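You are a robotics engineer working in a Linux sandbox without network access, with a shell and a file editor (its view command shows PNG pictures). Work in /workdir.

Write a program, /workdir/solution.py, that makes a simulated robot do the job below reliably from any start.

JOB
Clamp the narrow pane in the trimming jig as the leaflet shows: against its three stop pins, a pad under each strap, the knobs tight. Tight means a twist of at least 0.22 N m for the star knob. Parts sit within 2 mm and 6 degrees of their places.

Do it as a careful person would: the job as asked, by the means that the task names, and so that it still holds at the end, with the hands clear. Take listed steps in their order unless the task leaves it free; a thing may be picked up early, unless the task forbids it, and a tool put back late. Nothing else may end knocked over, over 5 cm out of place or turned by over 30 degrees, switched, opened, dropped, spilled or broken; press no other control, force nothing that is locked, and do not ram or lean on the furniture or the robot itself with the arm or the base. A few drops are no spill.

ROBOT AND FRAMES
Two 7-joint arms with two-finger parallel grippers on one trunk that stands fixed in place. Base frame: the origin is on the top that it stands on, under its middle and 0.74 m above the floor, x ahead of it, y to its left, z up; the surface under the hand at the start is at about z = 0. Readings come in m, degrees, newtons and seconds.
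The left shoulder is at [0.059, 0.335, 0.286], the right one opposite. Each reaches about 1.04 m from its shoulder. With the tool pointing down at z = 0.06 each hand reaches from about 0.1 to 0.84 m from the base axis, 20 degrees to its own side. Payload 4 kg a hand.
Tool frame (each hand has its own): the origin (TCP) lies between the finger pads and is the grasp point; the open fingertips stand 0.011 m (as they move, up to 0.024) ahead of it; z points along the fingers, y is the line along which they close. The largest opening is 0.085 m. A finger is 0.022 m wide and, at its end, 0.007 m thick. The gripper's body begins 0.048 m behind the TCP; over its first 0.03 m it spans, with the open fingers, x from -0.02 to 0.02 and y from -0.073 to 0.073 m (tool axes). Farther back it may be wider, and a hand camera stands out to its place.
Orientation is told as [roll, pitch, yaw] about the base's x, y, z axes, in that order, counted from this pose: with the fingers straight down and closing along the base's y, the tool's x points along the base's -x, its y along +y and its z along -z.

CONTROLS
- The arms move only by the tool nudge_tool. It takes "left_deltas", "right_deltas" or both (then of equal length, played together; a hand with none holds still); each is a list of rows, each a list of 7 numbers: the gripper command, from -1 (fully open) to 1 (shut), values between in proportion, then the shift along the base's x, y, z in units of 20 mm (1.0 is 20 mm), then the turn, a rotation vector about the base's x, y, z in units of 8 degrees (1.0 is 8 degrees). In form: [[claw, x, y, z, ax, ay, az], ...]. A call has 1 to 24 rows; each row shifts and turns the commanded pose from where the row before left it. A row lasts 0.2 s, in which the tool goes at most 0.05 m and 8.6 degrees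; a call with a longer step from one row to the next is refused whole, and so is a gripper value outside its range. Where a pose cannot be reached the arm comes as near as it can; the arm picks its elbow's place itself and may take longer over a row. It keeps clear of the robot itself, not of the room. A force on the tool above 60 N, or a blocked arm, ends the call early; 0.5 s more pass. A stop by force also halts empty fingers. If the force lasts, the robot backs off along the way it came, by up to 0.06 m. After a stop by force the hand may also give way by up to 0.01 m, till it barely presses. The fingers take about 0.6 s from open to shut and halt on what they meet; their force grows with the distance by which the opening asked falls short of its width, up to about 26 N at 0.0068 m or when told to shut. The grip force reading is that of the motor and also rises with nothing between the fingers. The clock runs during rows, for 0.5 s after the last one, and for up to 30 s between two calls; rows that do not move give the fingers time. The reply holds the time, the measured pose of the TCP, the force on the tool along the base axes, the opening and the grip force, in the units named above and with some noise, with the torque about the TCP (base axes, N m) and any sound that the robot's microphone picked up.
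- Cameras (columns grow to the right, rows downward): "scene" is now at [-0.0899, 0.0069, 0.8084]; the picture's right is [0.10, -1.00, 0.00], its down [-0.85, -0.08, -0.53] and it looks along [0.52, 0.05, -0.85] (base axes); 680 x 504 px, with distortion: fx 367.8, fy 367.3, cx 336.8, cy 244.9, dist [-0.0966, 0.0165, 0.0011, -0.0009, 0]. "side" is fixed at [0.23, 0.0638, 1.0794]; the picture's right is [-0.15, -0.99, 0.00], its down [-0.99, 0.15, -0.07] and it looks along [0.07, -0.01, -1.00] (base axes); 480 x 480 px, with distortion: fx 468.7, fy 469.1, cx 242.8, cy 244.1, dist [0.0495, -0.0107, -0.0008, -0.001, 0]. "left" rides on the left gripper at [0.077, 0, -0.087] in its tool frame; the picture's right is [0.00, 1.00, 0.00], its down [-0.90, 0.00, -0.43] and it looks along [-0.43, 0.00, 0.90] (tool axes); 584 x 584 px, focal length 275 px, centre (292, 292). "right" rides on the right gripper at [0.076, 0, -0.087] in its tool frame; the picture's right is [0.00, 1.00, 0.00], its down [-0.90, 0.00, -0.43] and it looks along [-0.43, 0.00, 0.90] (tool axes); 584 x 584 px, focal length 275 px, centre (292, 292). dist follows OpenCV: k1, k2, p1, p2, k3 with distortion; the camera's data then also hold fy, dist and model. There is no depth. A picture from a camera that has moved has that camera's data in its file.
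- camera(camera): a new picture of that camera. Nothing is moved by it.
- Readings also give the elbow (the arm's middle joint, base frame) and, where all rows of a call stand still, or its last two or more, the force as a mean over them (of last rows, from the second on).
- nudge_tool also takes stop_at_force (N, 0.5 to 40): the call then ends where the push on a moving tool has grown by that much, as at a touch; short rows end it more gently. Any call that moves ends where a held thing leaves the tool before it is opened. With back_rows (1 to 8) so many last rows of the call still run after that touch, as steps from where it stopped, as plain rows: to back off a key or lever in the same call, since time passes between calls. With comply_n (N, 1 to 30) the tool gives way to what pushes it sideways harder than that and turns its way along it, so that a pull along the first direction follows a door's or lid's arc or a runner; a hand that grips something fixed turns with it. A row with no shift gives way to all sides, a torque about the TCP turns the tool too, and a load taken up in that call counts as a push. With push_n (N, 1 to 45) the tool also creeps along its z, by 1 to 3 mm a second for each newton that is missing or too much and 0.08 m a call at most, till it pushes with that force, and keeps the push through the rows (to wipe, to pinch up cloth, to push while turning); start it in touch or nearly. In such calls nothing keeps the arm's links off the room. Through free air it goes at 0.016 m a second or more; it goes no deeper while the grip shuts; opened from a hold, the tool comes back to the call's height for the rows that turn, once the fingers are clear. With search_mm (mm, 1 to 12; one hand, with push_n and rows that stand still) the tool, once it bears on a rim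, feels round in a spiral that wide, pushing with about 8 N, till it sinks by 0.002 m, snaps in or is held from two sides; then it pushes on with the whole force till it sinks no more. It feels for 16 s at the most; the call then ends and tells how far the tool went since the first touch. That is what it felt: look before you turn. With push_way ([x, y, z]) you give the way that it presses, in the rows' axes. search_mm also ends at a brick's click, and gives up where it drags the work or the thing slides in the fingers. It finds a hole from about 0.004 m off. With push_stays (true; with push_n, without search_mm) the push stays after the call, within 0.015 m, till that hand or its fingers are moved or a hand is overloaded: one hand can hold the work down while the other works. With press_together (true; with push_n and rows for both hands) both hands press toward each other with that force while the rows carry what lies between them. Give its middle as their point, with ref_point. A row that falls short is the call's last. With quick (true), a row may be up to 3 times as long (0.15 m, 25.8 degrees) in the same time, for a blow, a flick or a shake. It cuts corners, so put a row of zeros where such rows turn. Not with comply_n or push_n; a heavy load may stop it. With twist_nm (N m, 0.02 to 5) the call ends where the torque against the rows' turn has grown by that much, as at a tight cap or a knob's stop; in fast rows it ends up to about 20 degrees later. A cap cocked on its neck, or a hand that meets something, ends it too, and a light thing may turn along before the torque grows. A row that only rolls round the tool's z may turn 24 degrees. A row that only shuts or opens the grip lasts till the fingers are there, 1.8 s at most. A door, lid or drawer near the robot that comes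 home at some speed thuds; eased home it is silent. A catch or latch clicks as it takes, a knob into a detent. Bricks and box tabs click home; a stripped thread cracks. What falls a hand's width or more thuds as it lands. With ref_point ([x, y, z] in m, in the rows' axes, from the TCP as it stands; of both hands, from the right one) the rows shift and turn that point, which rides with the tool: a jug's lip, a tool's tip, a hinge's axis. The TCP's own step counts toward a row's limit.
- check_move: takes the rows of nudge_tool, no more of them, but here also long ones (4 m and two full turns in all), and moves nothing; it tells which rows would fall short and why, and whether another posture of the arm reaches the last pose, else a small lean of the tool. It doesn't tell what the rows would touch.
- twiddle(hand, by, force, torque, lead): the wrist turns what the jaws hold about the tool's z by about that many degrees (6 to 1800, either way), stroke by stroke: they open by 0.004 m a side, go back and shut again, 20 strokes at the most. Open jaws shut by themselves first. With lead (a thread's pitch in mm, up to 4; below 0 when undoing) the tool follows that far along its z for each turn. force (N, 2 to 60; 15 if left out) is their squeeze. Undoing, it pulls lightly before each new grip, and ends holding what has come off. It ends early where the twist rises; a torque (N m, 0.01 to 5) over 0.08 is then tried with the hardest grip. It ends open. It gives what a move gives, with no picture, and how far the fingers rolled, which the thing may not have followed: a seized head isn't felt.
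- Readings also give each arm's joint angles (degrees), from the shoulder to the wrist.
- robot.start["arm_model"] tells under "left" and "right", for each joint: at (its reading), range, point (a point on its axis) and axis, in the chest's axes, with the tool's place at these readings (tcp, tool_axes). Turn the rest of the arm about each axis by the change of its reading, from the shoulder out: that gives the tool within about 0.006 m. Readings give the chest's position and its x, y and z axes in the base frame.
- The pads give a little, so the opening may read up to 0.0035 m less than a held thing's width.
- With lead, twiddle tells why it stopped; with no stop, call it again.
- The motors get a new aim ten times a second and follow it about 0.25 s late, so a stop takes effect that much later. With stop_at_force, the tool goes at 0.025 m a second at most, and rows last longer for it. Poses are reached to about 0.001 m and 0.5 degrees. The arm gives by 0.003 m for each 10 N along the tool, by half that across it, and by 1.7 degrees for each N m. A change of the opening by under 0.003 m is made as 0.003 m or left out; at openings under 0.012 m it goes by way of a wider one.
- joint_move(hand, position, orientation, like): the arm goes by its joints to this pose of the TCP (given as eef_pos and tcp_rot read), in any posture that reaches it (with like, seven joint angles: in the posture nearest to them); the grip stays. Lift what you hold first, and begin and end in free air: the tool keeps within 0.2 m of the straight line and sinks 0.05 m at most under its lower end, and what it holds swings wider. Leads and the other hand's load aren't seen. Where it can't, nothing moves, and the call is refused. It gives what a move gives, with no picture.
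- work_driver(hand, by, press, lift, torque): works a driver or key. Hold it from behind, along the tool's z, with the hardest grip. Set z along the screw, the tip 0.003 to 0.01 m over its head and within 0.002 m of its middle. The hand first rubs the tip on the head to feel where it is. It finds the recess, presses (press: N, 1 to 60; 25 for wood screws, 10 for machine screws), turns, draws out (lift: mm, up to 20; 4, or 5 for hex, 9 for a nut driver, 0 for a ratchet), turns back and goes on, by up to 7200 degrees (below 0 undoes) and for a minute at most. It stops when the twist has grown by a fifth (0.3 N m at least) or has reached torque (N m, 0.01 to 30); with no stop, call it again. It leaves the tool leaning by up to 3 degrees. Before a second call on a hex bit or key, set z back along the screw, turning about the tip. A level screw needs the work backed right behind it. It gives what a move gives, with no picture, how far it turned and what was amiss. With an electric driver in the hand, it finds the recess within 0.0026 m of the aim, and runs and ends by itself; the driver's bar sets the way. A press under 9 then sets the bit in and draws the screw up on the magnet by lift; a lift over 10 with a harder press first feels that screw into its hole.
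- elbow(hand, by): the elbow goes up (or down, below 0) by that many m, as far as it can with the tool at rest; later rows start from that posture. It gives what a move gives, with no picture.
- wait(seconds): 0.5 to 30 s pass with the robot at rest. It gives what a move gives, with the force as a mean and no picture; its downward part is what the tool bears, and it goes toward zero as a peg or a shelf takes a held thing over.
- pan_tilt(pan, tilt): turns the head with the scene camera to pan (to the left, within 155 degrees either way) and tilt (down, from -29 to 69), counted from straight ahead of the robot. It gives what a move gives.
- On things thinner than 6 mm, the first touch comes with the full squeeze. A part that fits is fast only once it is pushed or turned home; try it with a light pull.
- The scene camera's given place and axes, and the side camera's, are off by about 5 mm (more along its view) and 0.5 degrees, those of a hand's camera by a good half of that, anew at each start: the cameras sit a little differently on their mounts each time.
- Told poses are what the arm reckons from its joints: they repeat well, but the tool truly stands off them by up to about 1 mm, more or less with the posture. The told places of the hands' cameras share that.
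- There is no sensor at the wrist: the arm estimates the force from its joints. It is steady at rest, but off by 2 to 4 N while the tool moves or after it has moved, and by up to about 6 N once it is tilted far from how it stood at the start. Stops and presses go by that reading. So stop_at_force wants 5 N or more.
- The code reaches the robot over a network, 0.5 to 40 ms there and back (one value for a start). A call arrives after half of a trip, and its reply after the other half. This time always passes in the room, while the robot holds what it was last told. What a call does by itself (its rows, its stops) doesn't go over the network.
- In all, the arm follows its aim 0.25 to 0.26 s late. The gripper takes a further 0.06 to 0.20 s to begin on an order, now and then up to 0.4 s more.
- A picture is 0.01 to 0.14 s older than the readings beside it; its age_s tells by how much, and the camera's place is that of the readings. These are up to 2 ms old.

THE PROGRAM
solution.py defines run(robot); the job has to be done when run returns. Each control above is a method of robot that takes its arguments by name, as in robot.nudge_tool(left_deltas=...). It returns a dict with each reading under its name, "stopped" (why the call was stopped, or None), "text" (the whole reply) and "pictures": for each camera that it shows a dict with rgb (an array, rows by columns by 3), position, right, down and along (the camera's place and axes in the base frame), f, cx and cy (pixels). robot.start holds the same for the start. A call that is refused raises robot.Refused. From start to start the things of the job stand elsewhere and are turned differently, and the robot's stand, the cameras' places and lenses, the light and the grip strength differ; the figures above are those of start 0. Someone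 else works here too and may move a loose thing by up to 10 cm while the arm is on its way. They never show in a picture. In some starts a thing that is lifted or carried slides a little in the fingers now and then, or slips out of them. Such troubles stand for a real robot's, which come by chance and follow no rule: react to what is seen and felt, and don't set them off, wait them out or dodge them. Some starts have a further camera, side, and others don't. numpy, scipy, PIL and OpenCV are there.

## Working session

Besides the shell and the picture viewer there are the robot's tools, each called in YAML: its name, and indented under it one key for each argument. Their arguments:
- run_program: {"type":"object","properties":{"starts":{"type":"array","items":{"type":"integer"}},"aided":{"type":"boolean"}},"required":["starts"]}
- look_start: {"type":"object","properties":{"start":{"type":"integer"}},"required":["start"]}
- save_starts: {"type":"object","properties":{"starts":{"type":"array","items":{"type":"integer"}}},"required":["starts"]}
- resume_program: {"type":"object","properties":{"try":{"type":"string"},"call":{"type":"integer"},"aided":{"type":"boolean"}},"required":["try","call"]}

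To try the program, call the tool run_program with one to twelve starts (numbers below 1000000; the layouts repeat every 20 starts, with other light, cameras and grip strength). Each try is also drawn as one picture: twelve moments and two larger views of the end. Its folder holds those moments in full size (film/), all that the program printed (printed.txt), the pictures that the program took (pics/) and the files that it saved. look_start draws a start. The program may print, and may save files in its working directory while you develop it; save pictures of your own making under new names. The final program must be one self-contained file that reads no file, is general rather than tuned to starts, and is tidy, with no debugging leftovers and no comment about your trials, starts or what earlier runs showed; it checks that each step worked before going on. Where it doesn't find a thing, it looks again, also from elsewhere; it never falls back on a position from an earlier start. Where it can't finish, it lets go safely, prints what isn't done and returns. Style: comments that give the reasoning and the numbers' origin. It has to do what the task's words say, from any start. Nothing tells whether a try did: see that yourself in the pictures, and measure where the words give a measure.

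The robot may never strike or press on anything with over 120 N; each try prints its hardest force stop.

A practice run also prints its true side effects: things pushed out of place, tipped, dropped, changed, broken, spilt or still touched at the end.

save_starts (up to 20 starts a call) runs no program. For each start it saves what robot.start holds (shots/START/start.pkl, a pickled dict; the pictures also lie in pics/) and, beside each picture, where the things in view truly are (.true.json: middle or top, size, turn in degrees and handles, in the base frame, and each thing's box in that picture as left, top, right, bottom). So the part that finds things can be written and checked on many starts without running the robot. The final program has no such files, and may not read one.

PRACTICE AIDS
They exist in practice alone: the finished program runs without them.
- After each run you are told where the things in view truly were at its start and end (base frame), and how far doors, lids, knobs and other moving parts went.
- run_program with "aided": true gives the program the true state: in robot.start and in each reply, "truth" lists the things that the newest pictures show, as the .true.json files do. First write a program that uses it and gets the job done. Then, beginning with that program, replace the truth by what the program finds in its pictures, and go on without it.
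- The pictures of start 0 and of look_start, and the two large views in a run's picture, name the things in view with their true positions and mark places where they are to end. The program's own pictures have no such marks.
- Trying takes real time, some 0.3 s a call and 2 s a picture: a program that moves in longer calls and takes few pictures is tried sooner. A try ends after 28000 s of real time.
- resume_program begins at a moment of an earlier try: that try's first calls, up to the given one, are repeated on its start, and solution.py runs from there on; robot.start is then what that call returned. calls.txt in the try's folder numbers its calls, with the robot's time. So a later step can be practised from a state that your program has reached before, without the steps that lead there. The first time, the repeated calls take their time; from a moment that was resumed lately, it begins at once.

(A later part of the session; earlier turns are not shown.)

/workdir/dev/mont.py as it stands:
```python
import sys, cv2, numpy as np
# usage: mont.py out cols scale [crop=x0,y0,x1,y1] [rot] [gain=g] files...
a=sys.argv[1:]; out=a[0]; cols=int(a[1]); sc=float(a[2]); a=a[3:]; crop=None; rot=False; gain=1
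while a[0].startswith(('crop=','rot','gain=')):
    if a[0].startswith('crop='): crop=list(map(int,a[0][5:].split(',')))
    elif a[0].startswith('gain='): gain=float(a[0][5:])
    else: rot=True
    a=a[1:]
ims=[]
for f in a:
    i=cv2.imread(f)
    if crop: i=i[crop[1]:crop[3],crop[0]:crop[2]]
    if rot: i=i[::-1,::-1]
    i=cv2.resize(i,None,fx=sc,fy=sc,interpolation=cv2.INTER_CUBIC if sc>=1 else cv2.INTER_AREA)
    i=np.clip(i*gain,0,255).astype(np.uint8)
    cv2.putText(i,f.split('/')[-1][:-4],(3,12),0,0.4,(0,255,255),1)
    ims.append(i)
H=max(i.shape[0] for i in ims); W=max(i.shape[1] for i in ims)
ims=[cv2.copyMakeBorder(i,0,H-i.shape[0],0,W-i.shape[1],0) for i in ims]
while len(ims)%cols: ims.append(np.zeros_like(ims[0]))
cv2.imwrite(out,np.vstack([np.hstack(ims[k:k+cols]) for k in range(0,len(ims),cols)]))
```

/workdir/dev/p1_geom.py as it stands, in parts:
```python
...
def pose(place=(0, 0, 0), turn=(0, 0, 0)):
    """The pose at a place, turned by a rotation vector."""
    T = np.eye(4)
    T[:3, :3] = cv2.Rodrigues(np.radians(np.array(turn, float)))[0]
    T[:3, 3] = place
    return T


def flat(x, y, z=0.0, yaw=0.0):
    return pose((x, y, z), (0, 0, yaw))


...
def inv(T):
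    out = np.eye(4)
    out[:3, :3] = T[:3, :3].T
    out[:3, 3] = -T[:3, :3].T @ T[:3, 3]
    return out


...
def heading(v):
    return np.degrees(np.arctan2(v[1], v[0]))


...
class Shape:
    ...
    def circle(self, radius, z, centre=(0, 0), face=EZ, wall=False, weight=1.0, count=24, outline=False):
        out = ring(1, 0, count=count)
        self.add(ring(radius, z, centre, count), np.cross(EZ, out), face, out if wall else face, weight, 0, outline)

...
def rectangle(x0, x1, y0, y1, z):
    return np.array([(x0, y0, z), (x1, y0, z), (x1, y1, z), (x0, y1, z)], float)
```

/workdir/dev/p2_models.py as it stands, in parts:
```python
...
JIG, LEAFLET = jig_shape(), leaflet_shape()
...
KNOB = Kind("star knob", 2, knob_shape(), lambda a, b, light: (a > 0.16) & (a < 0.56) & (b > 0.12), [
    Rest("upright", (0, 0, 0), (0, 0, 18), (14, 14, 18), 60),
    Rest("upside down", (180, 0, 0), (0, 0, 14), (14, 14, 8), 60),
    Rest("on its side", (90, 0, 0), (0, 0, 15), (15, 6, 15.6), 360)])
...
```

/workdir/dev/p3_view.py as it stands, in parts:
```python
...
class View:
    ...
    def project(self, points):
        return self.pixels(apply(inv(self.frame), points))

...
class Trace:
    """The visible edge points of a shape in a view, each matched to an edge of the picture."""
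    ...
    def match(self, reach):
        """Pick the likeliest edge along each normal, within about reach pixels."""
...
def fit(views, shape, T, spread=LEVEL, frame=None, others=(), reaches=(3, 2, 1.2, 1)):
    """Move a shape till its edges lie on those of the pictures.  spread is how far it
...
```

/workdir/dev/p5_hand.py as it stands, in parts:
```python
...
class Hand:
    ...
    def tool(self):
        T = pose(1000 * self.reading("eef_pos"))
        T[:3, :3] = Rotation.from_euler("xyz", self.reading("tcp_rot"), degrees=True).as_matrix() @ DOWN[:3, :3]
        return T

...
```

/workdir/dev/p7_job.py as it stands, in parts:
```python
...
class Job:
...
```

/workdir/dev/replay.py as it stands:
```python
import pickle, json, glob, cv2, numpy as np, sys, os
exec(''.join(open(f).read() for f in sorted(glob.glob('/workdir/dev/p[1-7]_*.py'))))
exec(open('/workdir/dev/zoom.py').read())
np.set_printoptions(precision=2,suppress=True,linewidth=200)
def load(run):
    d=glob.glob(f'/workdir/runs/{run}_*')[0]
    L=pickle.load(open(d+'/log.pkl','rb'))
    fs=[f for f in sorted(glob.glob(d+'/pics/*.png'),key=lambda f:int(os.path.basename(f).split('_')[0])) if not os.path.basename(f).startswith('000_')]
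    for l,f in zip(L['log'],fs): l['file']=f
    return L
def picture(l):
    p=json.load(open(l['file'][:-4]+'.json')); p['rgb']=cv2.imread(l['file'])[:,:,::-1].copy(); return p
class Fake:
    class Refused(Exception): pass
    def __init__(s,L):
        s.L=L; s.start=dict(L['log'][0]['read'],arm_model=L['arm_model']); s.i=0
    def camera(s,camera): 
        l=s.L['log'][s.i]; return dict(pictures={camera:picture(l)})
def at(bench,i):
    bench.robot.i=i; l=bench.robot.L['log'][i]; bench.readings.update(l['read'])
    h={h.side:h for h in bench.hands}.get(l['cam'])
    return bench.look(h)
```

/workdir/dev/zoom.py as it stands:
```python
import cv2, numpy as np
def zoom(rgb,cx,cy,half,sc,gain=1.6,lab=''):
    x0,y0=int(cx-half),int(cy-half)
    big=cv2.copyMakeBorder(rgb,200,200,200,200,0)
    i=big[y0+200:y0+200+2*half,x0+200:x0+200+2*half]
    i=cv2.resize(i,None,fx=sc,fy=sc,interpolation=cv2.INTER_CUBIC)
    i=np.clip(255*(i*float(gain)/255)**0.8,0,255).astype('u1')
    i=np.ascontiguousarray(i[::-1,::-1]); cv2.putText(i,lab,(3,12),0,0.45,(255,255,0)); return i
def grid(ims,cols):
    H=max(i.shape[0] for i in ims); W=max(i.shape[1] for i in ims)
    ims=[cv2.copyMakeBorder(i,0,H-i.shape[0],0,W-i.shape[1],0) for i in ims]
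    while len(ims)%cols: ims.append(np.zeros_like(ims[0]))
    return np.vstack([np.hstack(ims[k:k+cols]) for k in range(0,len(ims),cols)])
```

View /tmp/m.png

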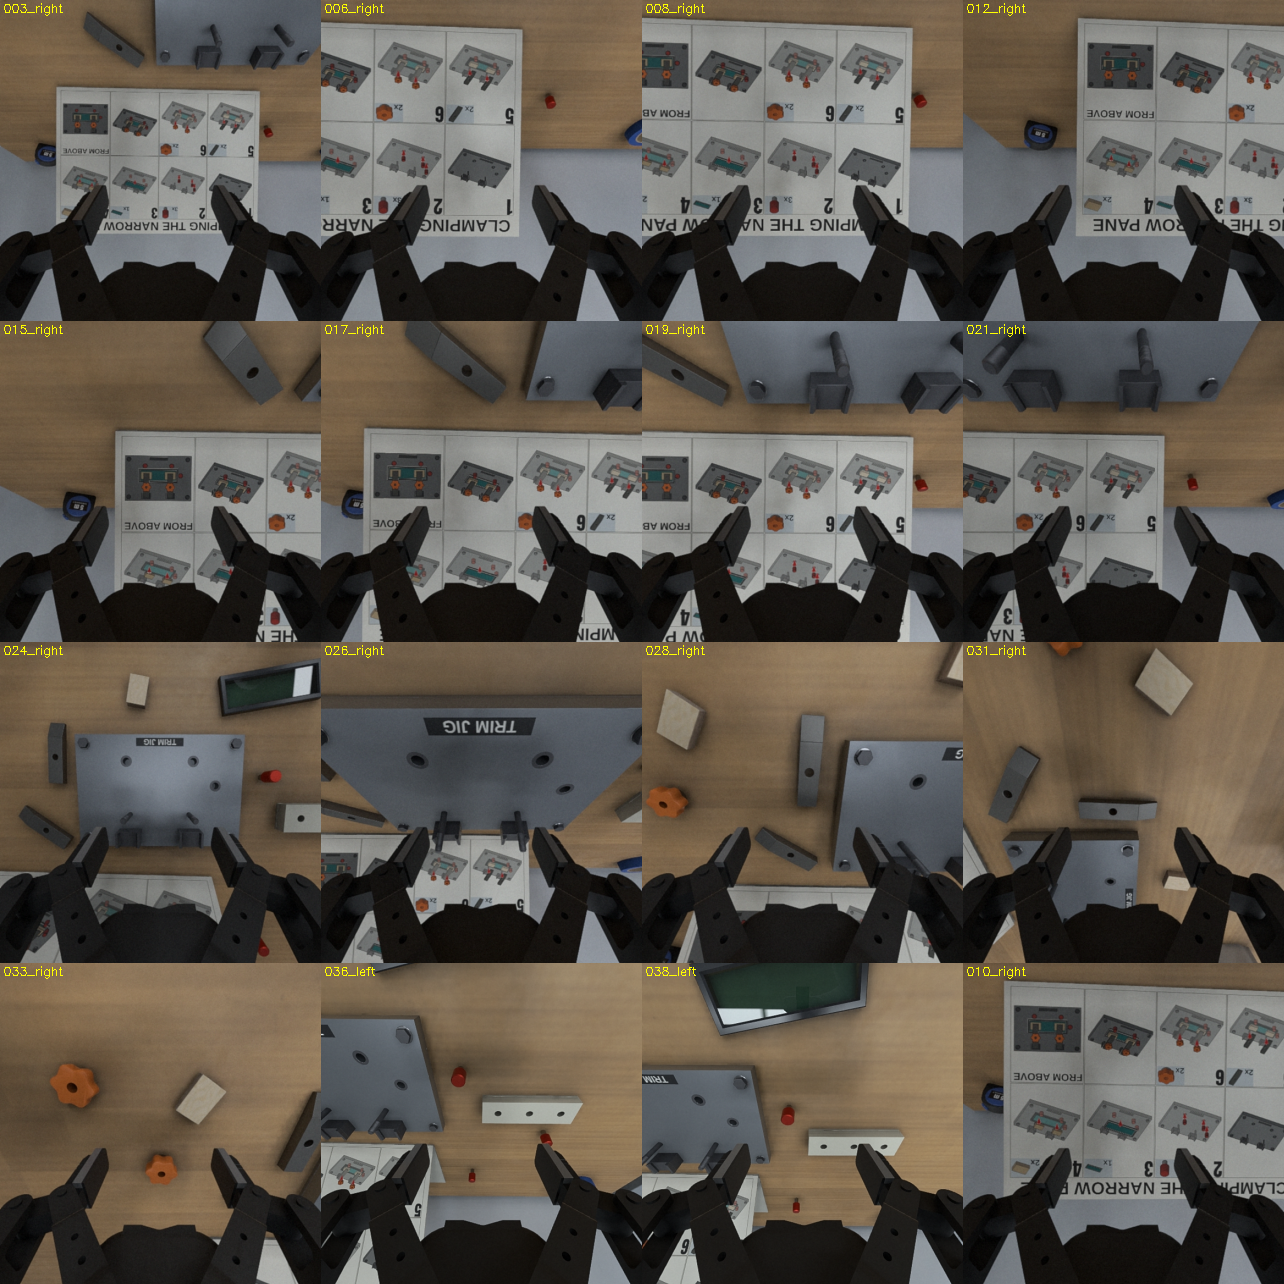

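```bash
cd /workdir; python3 dev/mont.py /tmp/m.png 7 0.31 runs/003_start0/pics/0[2-9]*.png runs/003_start0/pics/1*.png
```

```text
(no output)
```

View /tmp/m.png

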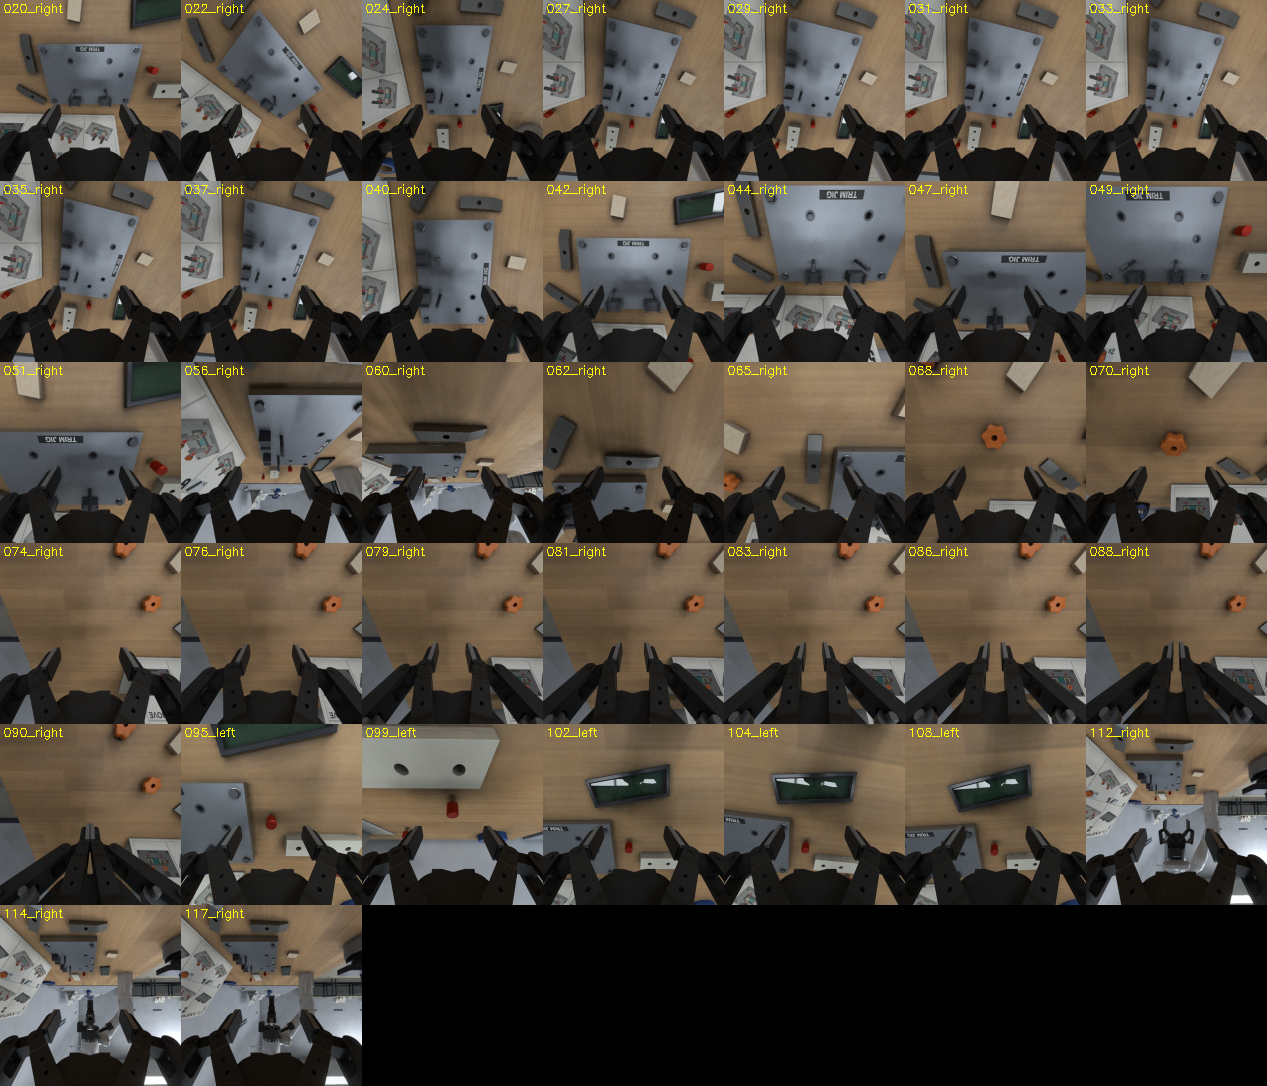

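```bash
cd /workdir; cat > /tmp/t.py <<'E'
import cv2, numpy as np
P='runs/002_start0/pics/'
def plate(f,box):
    i=cv2.imread(P+f); x0,y0,x1,y1=box
    g=cv2.resize(i[y0:y1,x0:x1],None,fx=8,fy=8,interpolation=cv2.INTER_CUBIC)
    m=(g.mean(2)<0.72*np.percentile(g.mean(2),90)).astype('u1')
    c=max(cv2.findContours(m,cv2.RETR_EXTERNAL,cv2.CHAIN_APPROX_NONE)[0],key=cv2.contourArea)[:,0].astype(float)
    lo,hi=c.min(0),c.max(0); L=[]
    for ax,v in ((1,lo[1]),(0,hi[0]),(1,hi[1]),(0,lo[0])):
        o=1-ax; s=c[(abs(c[:,ax]-v)<45)&(c[:,o]>lo[o]+80)&(c[:,o]<hi[o]-80)]
        vx,vy,x,y=cv2.fitLine(s.astype('f4'),cv2.DIST_HUBER,0,.01,.01).ravel(); L.append(np.cross([x,y,1],[x+vx,y+vy,1]))
    K=np.array([np.cross(L[k-1],L[k]) for k in range(4)]); K=K[:,:2]/K[:,2:]
    S=4.4; dst=(np.array([(0,0),(250,0),(250,170),(0,170)])+10)*S
    return cv2.warpPerspective(g,cv2.getPerspectiveTransform(K.astype('f4'),dst.astype('f4')),(int(270*S),int(190*S))).astype('f4')
ims=[plate('010_right.png',(84,58,226,172)),plate('012_right.png',(214,68,356,172)),plate('015_right.png',(218,236,360,336)),plate('017_right.png',(88,230,228,332))]
a=np.mean(ims,0); a=np.clip((a+1.0*(a-cv2.GaussianBlur(a,(0,0),8)))*1.7,0,255).astype('u1')
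S=4.4
def px(x,y): return int((y+135)*S),int((x+85)*S)
for y in (45,-45): cv2.rectangle(a,px(-14,y-20),px(14,y+20),(0,255,0),1); cv2.rectangle(a,px(-9,y-11),px(84,y+11),(255,0,255),1)
cv2.rectangle(a,px(-27,-75),px(27,75),(0,255,255),1)
for x,y in [(0.0, 84.3), (-36.3, 50.0), (-36.3, -50.0)]: cv2.circle(a,px(x,y),int(9*S),(255,255,0),1)
cv2.imwrite('/tmp/m.png',a)
E
python3 /tmp/t.py
```

```text
(no output)
```

View /tmp/m.png

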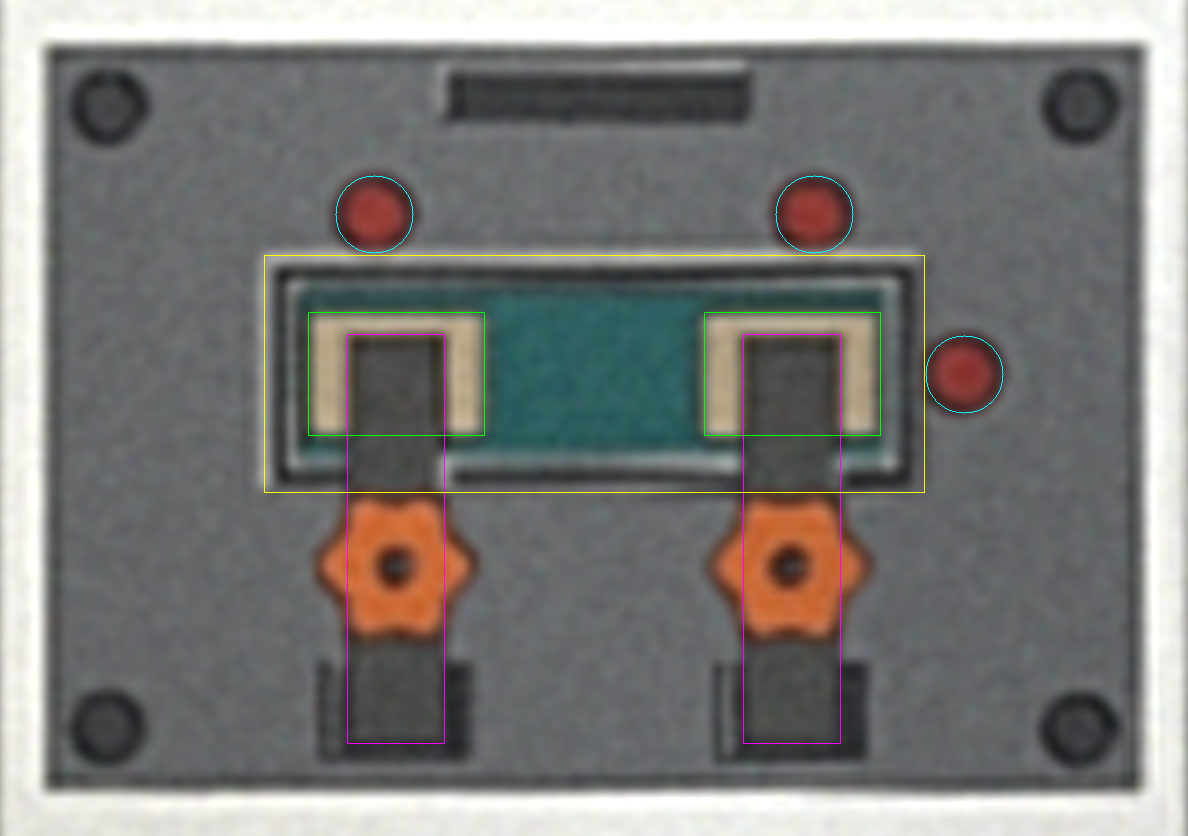

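```bash
cd /workdir; cat >> dev/replay.py <<'E'
def draw(v,items,gain=1.5,sc=3,half=110,centre=None,lab=''):
    """items: (shape,T[,others])"""
    c=v.project(items[0][1][:3,3]) if centre is None else np.array(centre)
    x0,y0=int(c[0]-half),int(c[1]-half)
    big=cv2.copyMakeBorder(v.rgb,400,400,400,400,0)
    i=cv2.resize(big[y0+400:y0+400+2*half,x0+400:x0+400+2*half],None,fx=sc,fy=sc,interpolation=cv2.INTER_CUBIC)
    i=np.ascontiguousarray(np.clip(255*(np.maximum(i,0)*gain/255)**0.8,0,255).astype('u1')[:,:,::-1])
    for it in items:
        t=Trace(v,*it).match(1)
        for p,tr,o in zip(t.uv,t.trust,t.offset):
            q=(p-(x0,y0)+0.5)*sc-0.5; g=tr*np.exp(-0.5*(o/0.8)**2)
            cv2.circle(i,(int(round(q[0])),int(round(q[1]))),1,(0,int(255*g),int(255*(1-g))),-1)
    cv2.putText(i,lab,(3,14),0,0.5,(0,255,255))
    return i
def setup(run):
    import re
    L=load(run); job=Job(Fake(L)); b=job.bench
    txt=open(glob.glob(f'/workdir/runs/{run}_*')[0]+'/printed.txt').read()
    for h in b.hands:
        m=re.search(r'cal %s \[(.*?)\] \S+ \[(.*?)\]'%h.side,txt)
        if m:
            x=np.array(m.group(1).split(),float); h.mount=pose(x[:3],x[3:6]); b.jig=flat(*np.array(m.group(2).split(),float))
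    return L,job,b
E
cat > /tmp/t.py <<'E'
exec(open('/workdir/dev/replay.py').read())
L,job,b=setup('006'); ims=[]
for i in (66,69,70,71,72,73,75,76):
    v=at(b,i); h=b.hands[1]
    J,q=fit([v],JIG,b.jig,(2,2,0.3,0,0,0.4))
    base=J@flat(44,45) if i>66 else flat(451.3,-336.5,-30)
    best=max((fit([v],KNOB.shape,base@flat(0,0,z,y),(0.1,0.1,3,0,0,10) if i>66 else (2,2,0.1,0,0,10)) for z in (range(30,50,2) if i>66 else (30,)) for y in (0,15,30,45)),key=lambda f:f[1])
    print(i,(inv(base)@best[0])[:3,3],round(heading((inv(h.tool)@best[0])[:,0]),1),best[1],h.tool[2,3],h.opening,h.joints)
    ims.append(draw(v,[(KNOB.shape,best[0])],half=75,sc=2,lab=str(i)))
cv2.imwrite('/tmp/m.png',grid(ims,4))
E
python3 /tmp/t.py; sed -n '/pic 67 call/,/pic 69 call/p' runs/006_start3/printed.txt; sed -n '318,338p' runs/006_start3/calls.txt | tr '\n' ';'
```

```text
66 [-0.29 -0.29 30.03] 0.9 0.8684201237906101 32.800000000000004 34.4 [-16.6  39.2 -22.1 116.3  28.8  29.8   9.1]
69 [-0.08  0.   52.86] 60.4 0.8990302918198357 105.1 34.4 [ 32.5  40.4 -23.3  92.   17.8  50.   28.3]
70 [ 0.09 -0.02 38.24] -119.5 0.9190562005966543 93.0 50.8 [  63.5   40.6   26.1   93.9  -23.2   49.6 -117.5]
71 [ 0.14 -0.04 35.65] -119.5 0.8840973881490208 92.0 50.8 [  65.2   41.1   28.9   94.1  -25.4   50.2 -116.2]
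72 [ 0.12 -0.04 33.09] -119.9 0.9072397190660808 90.80000000000001 50.8 [  65.4   41.2   29.    94.3  -25.6   49.8 -116.1]
73 [ 0.04  0.01 32.33] -59.2 0.8882307678172205 90.6 50.8 [ 53.4  39.3   9.5  93.3  -8.9  47.  -49.5]
75 [ 0.03 -0.01 32.3 ] 3.1 0.8601362537774841 90.7 51.2 [ 53.9  39.4  10.1  93.2  -9.3  47.2 -52.2]
76 [ 0.03 -0.01 32.35] -56.1 0.8691888587474704 119.8 85.3 [ 54.1  36.8  10.6  91.6  -8.6  51.3 -52.8]
      [pic 67 call 311]
      load [-0.53  0.19  0.43] [-0.11 -0.69  0.13] 0.93 34.4
      hop [ 434. -209.   99.] [ -3.  31. -29. 114.  22.  41.  19.] off [ 0.  1.  1. -1. -0. -0.  1.] [0.1 0.2 0. ] 463.2
      hop [416. -83. 109.] [ 16.  33. -27. 106.  20.  45.  23.] off [-0.  1.  0. -1. -0. -0.  1.] [-0.2 -0.1  0.2] 464.7
      hop [398.  44. 119.] [ 33.  39. -23.  91.  17.  53.  28.] off [-0.  0. -0. -0.  0. -0.  0.] [-0.5  0.2 -0.3] 466.2
      [pic 68 call 316]
      load [ 0.44 -0.21 -0.57] [-0.06 -0.77  0.15] 0.89 34.4
      [pic 69 call 318]
318 468.2 s camera;319 469.2 s nudge_tool;320 470.2 s nudge_tool;321 471.1 s nudge_tool;322 472.8 s nudge_tool;323 521.9 s twiddle;324 522.0 s camera;325 583.3 s twiddle;326 583.4 s camera;327 645.2 s twiddle;328 645.2 s camera;329 684.5 s twiddle;330 684.6 s camera;331 696.3 s twiddle;332 696.3 s camera;333 707.9 s twiddle;334 708.0 s camera;335 709.3 s nudge_tool;336 710.4 s nudge_tool;337 711.5 s nudge_tool;338 711.5 s camera;
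```

View /tmp/m.png

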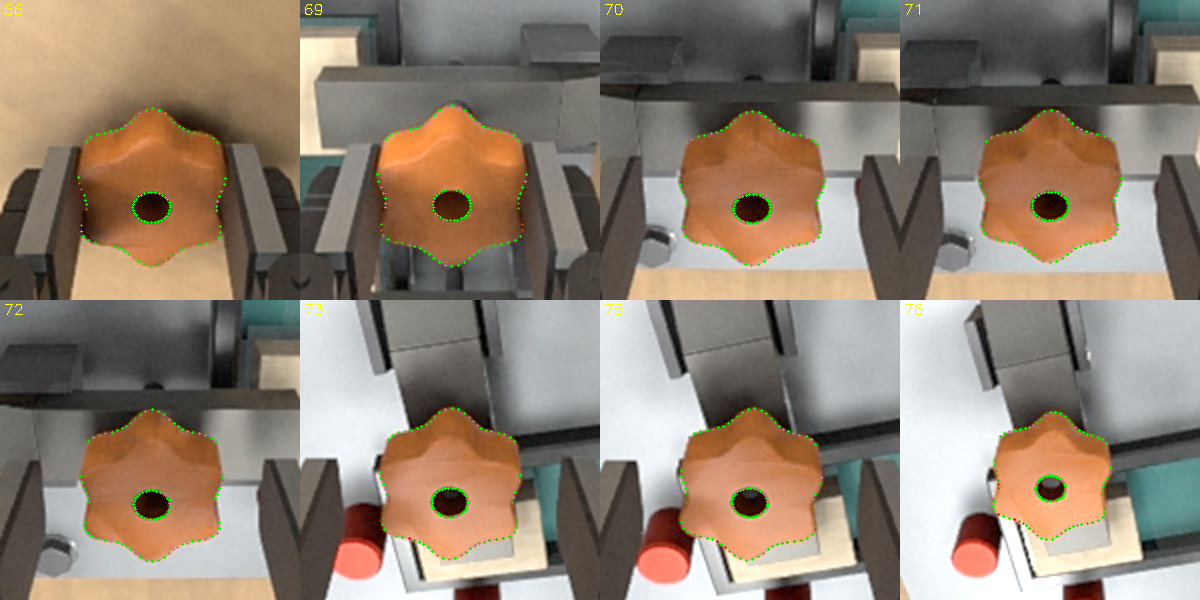

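```bash
cd /workdir; python3 dev/mont.py /tmp/m.png 4 0.47 $(for s in $(seq 0 19); do ls shots/$s/pics/*scene.png; done)
```

```text
(no output)
```

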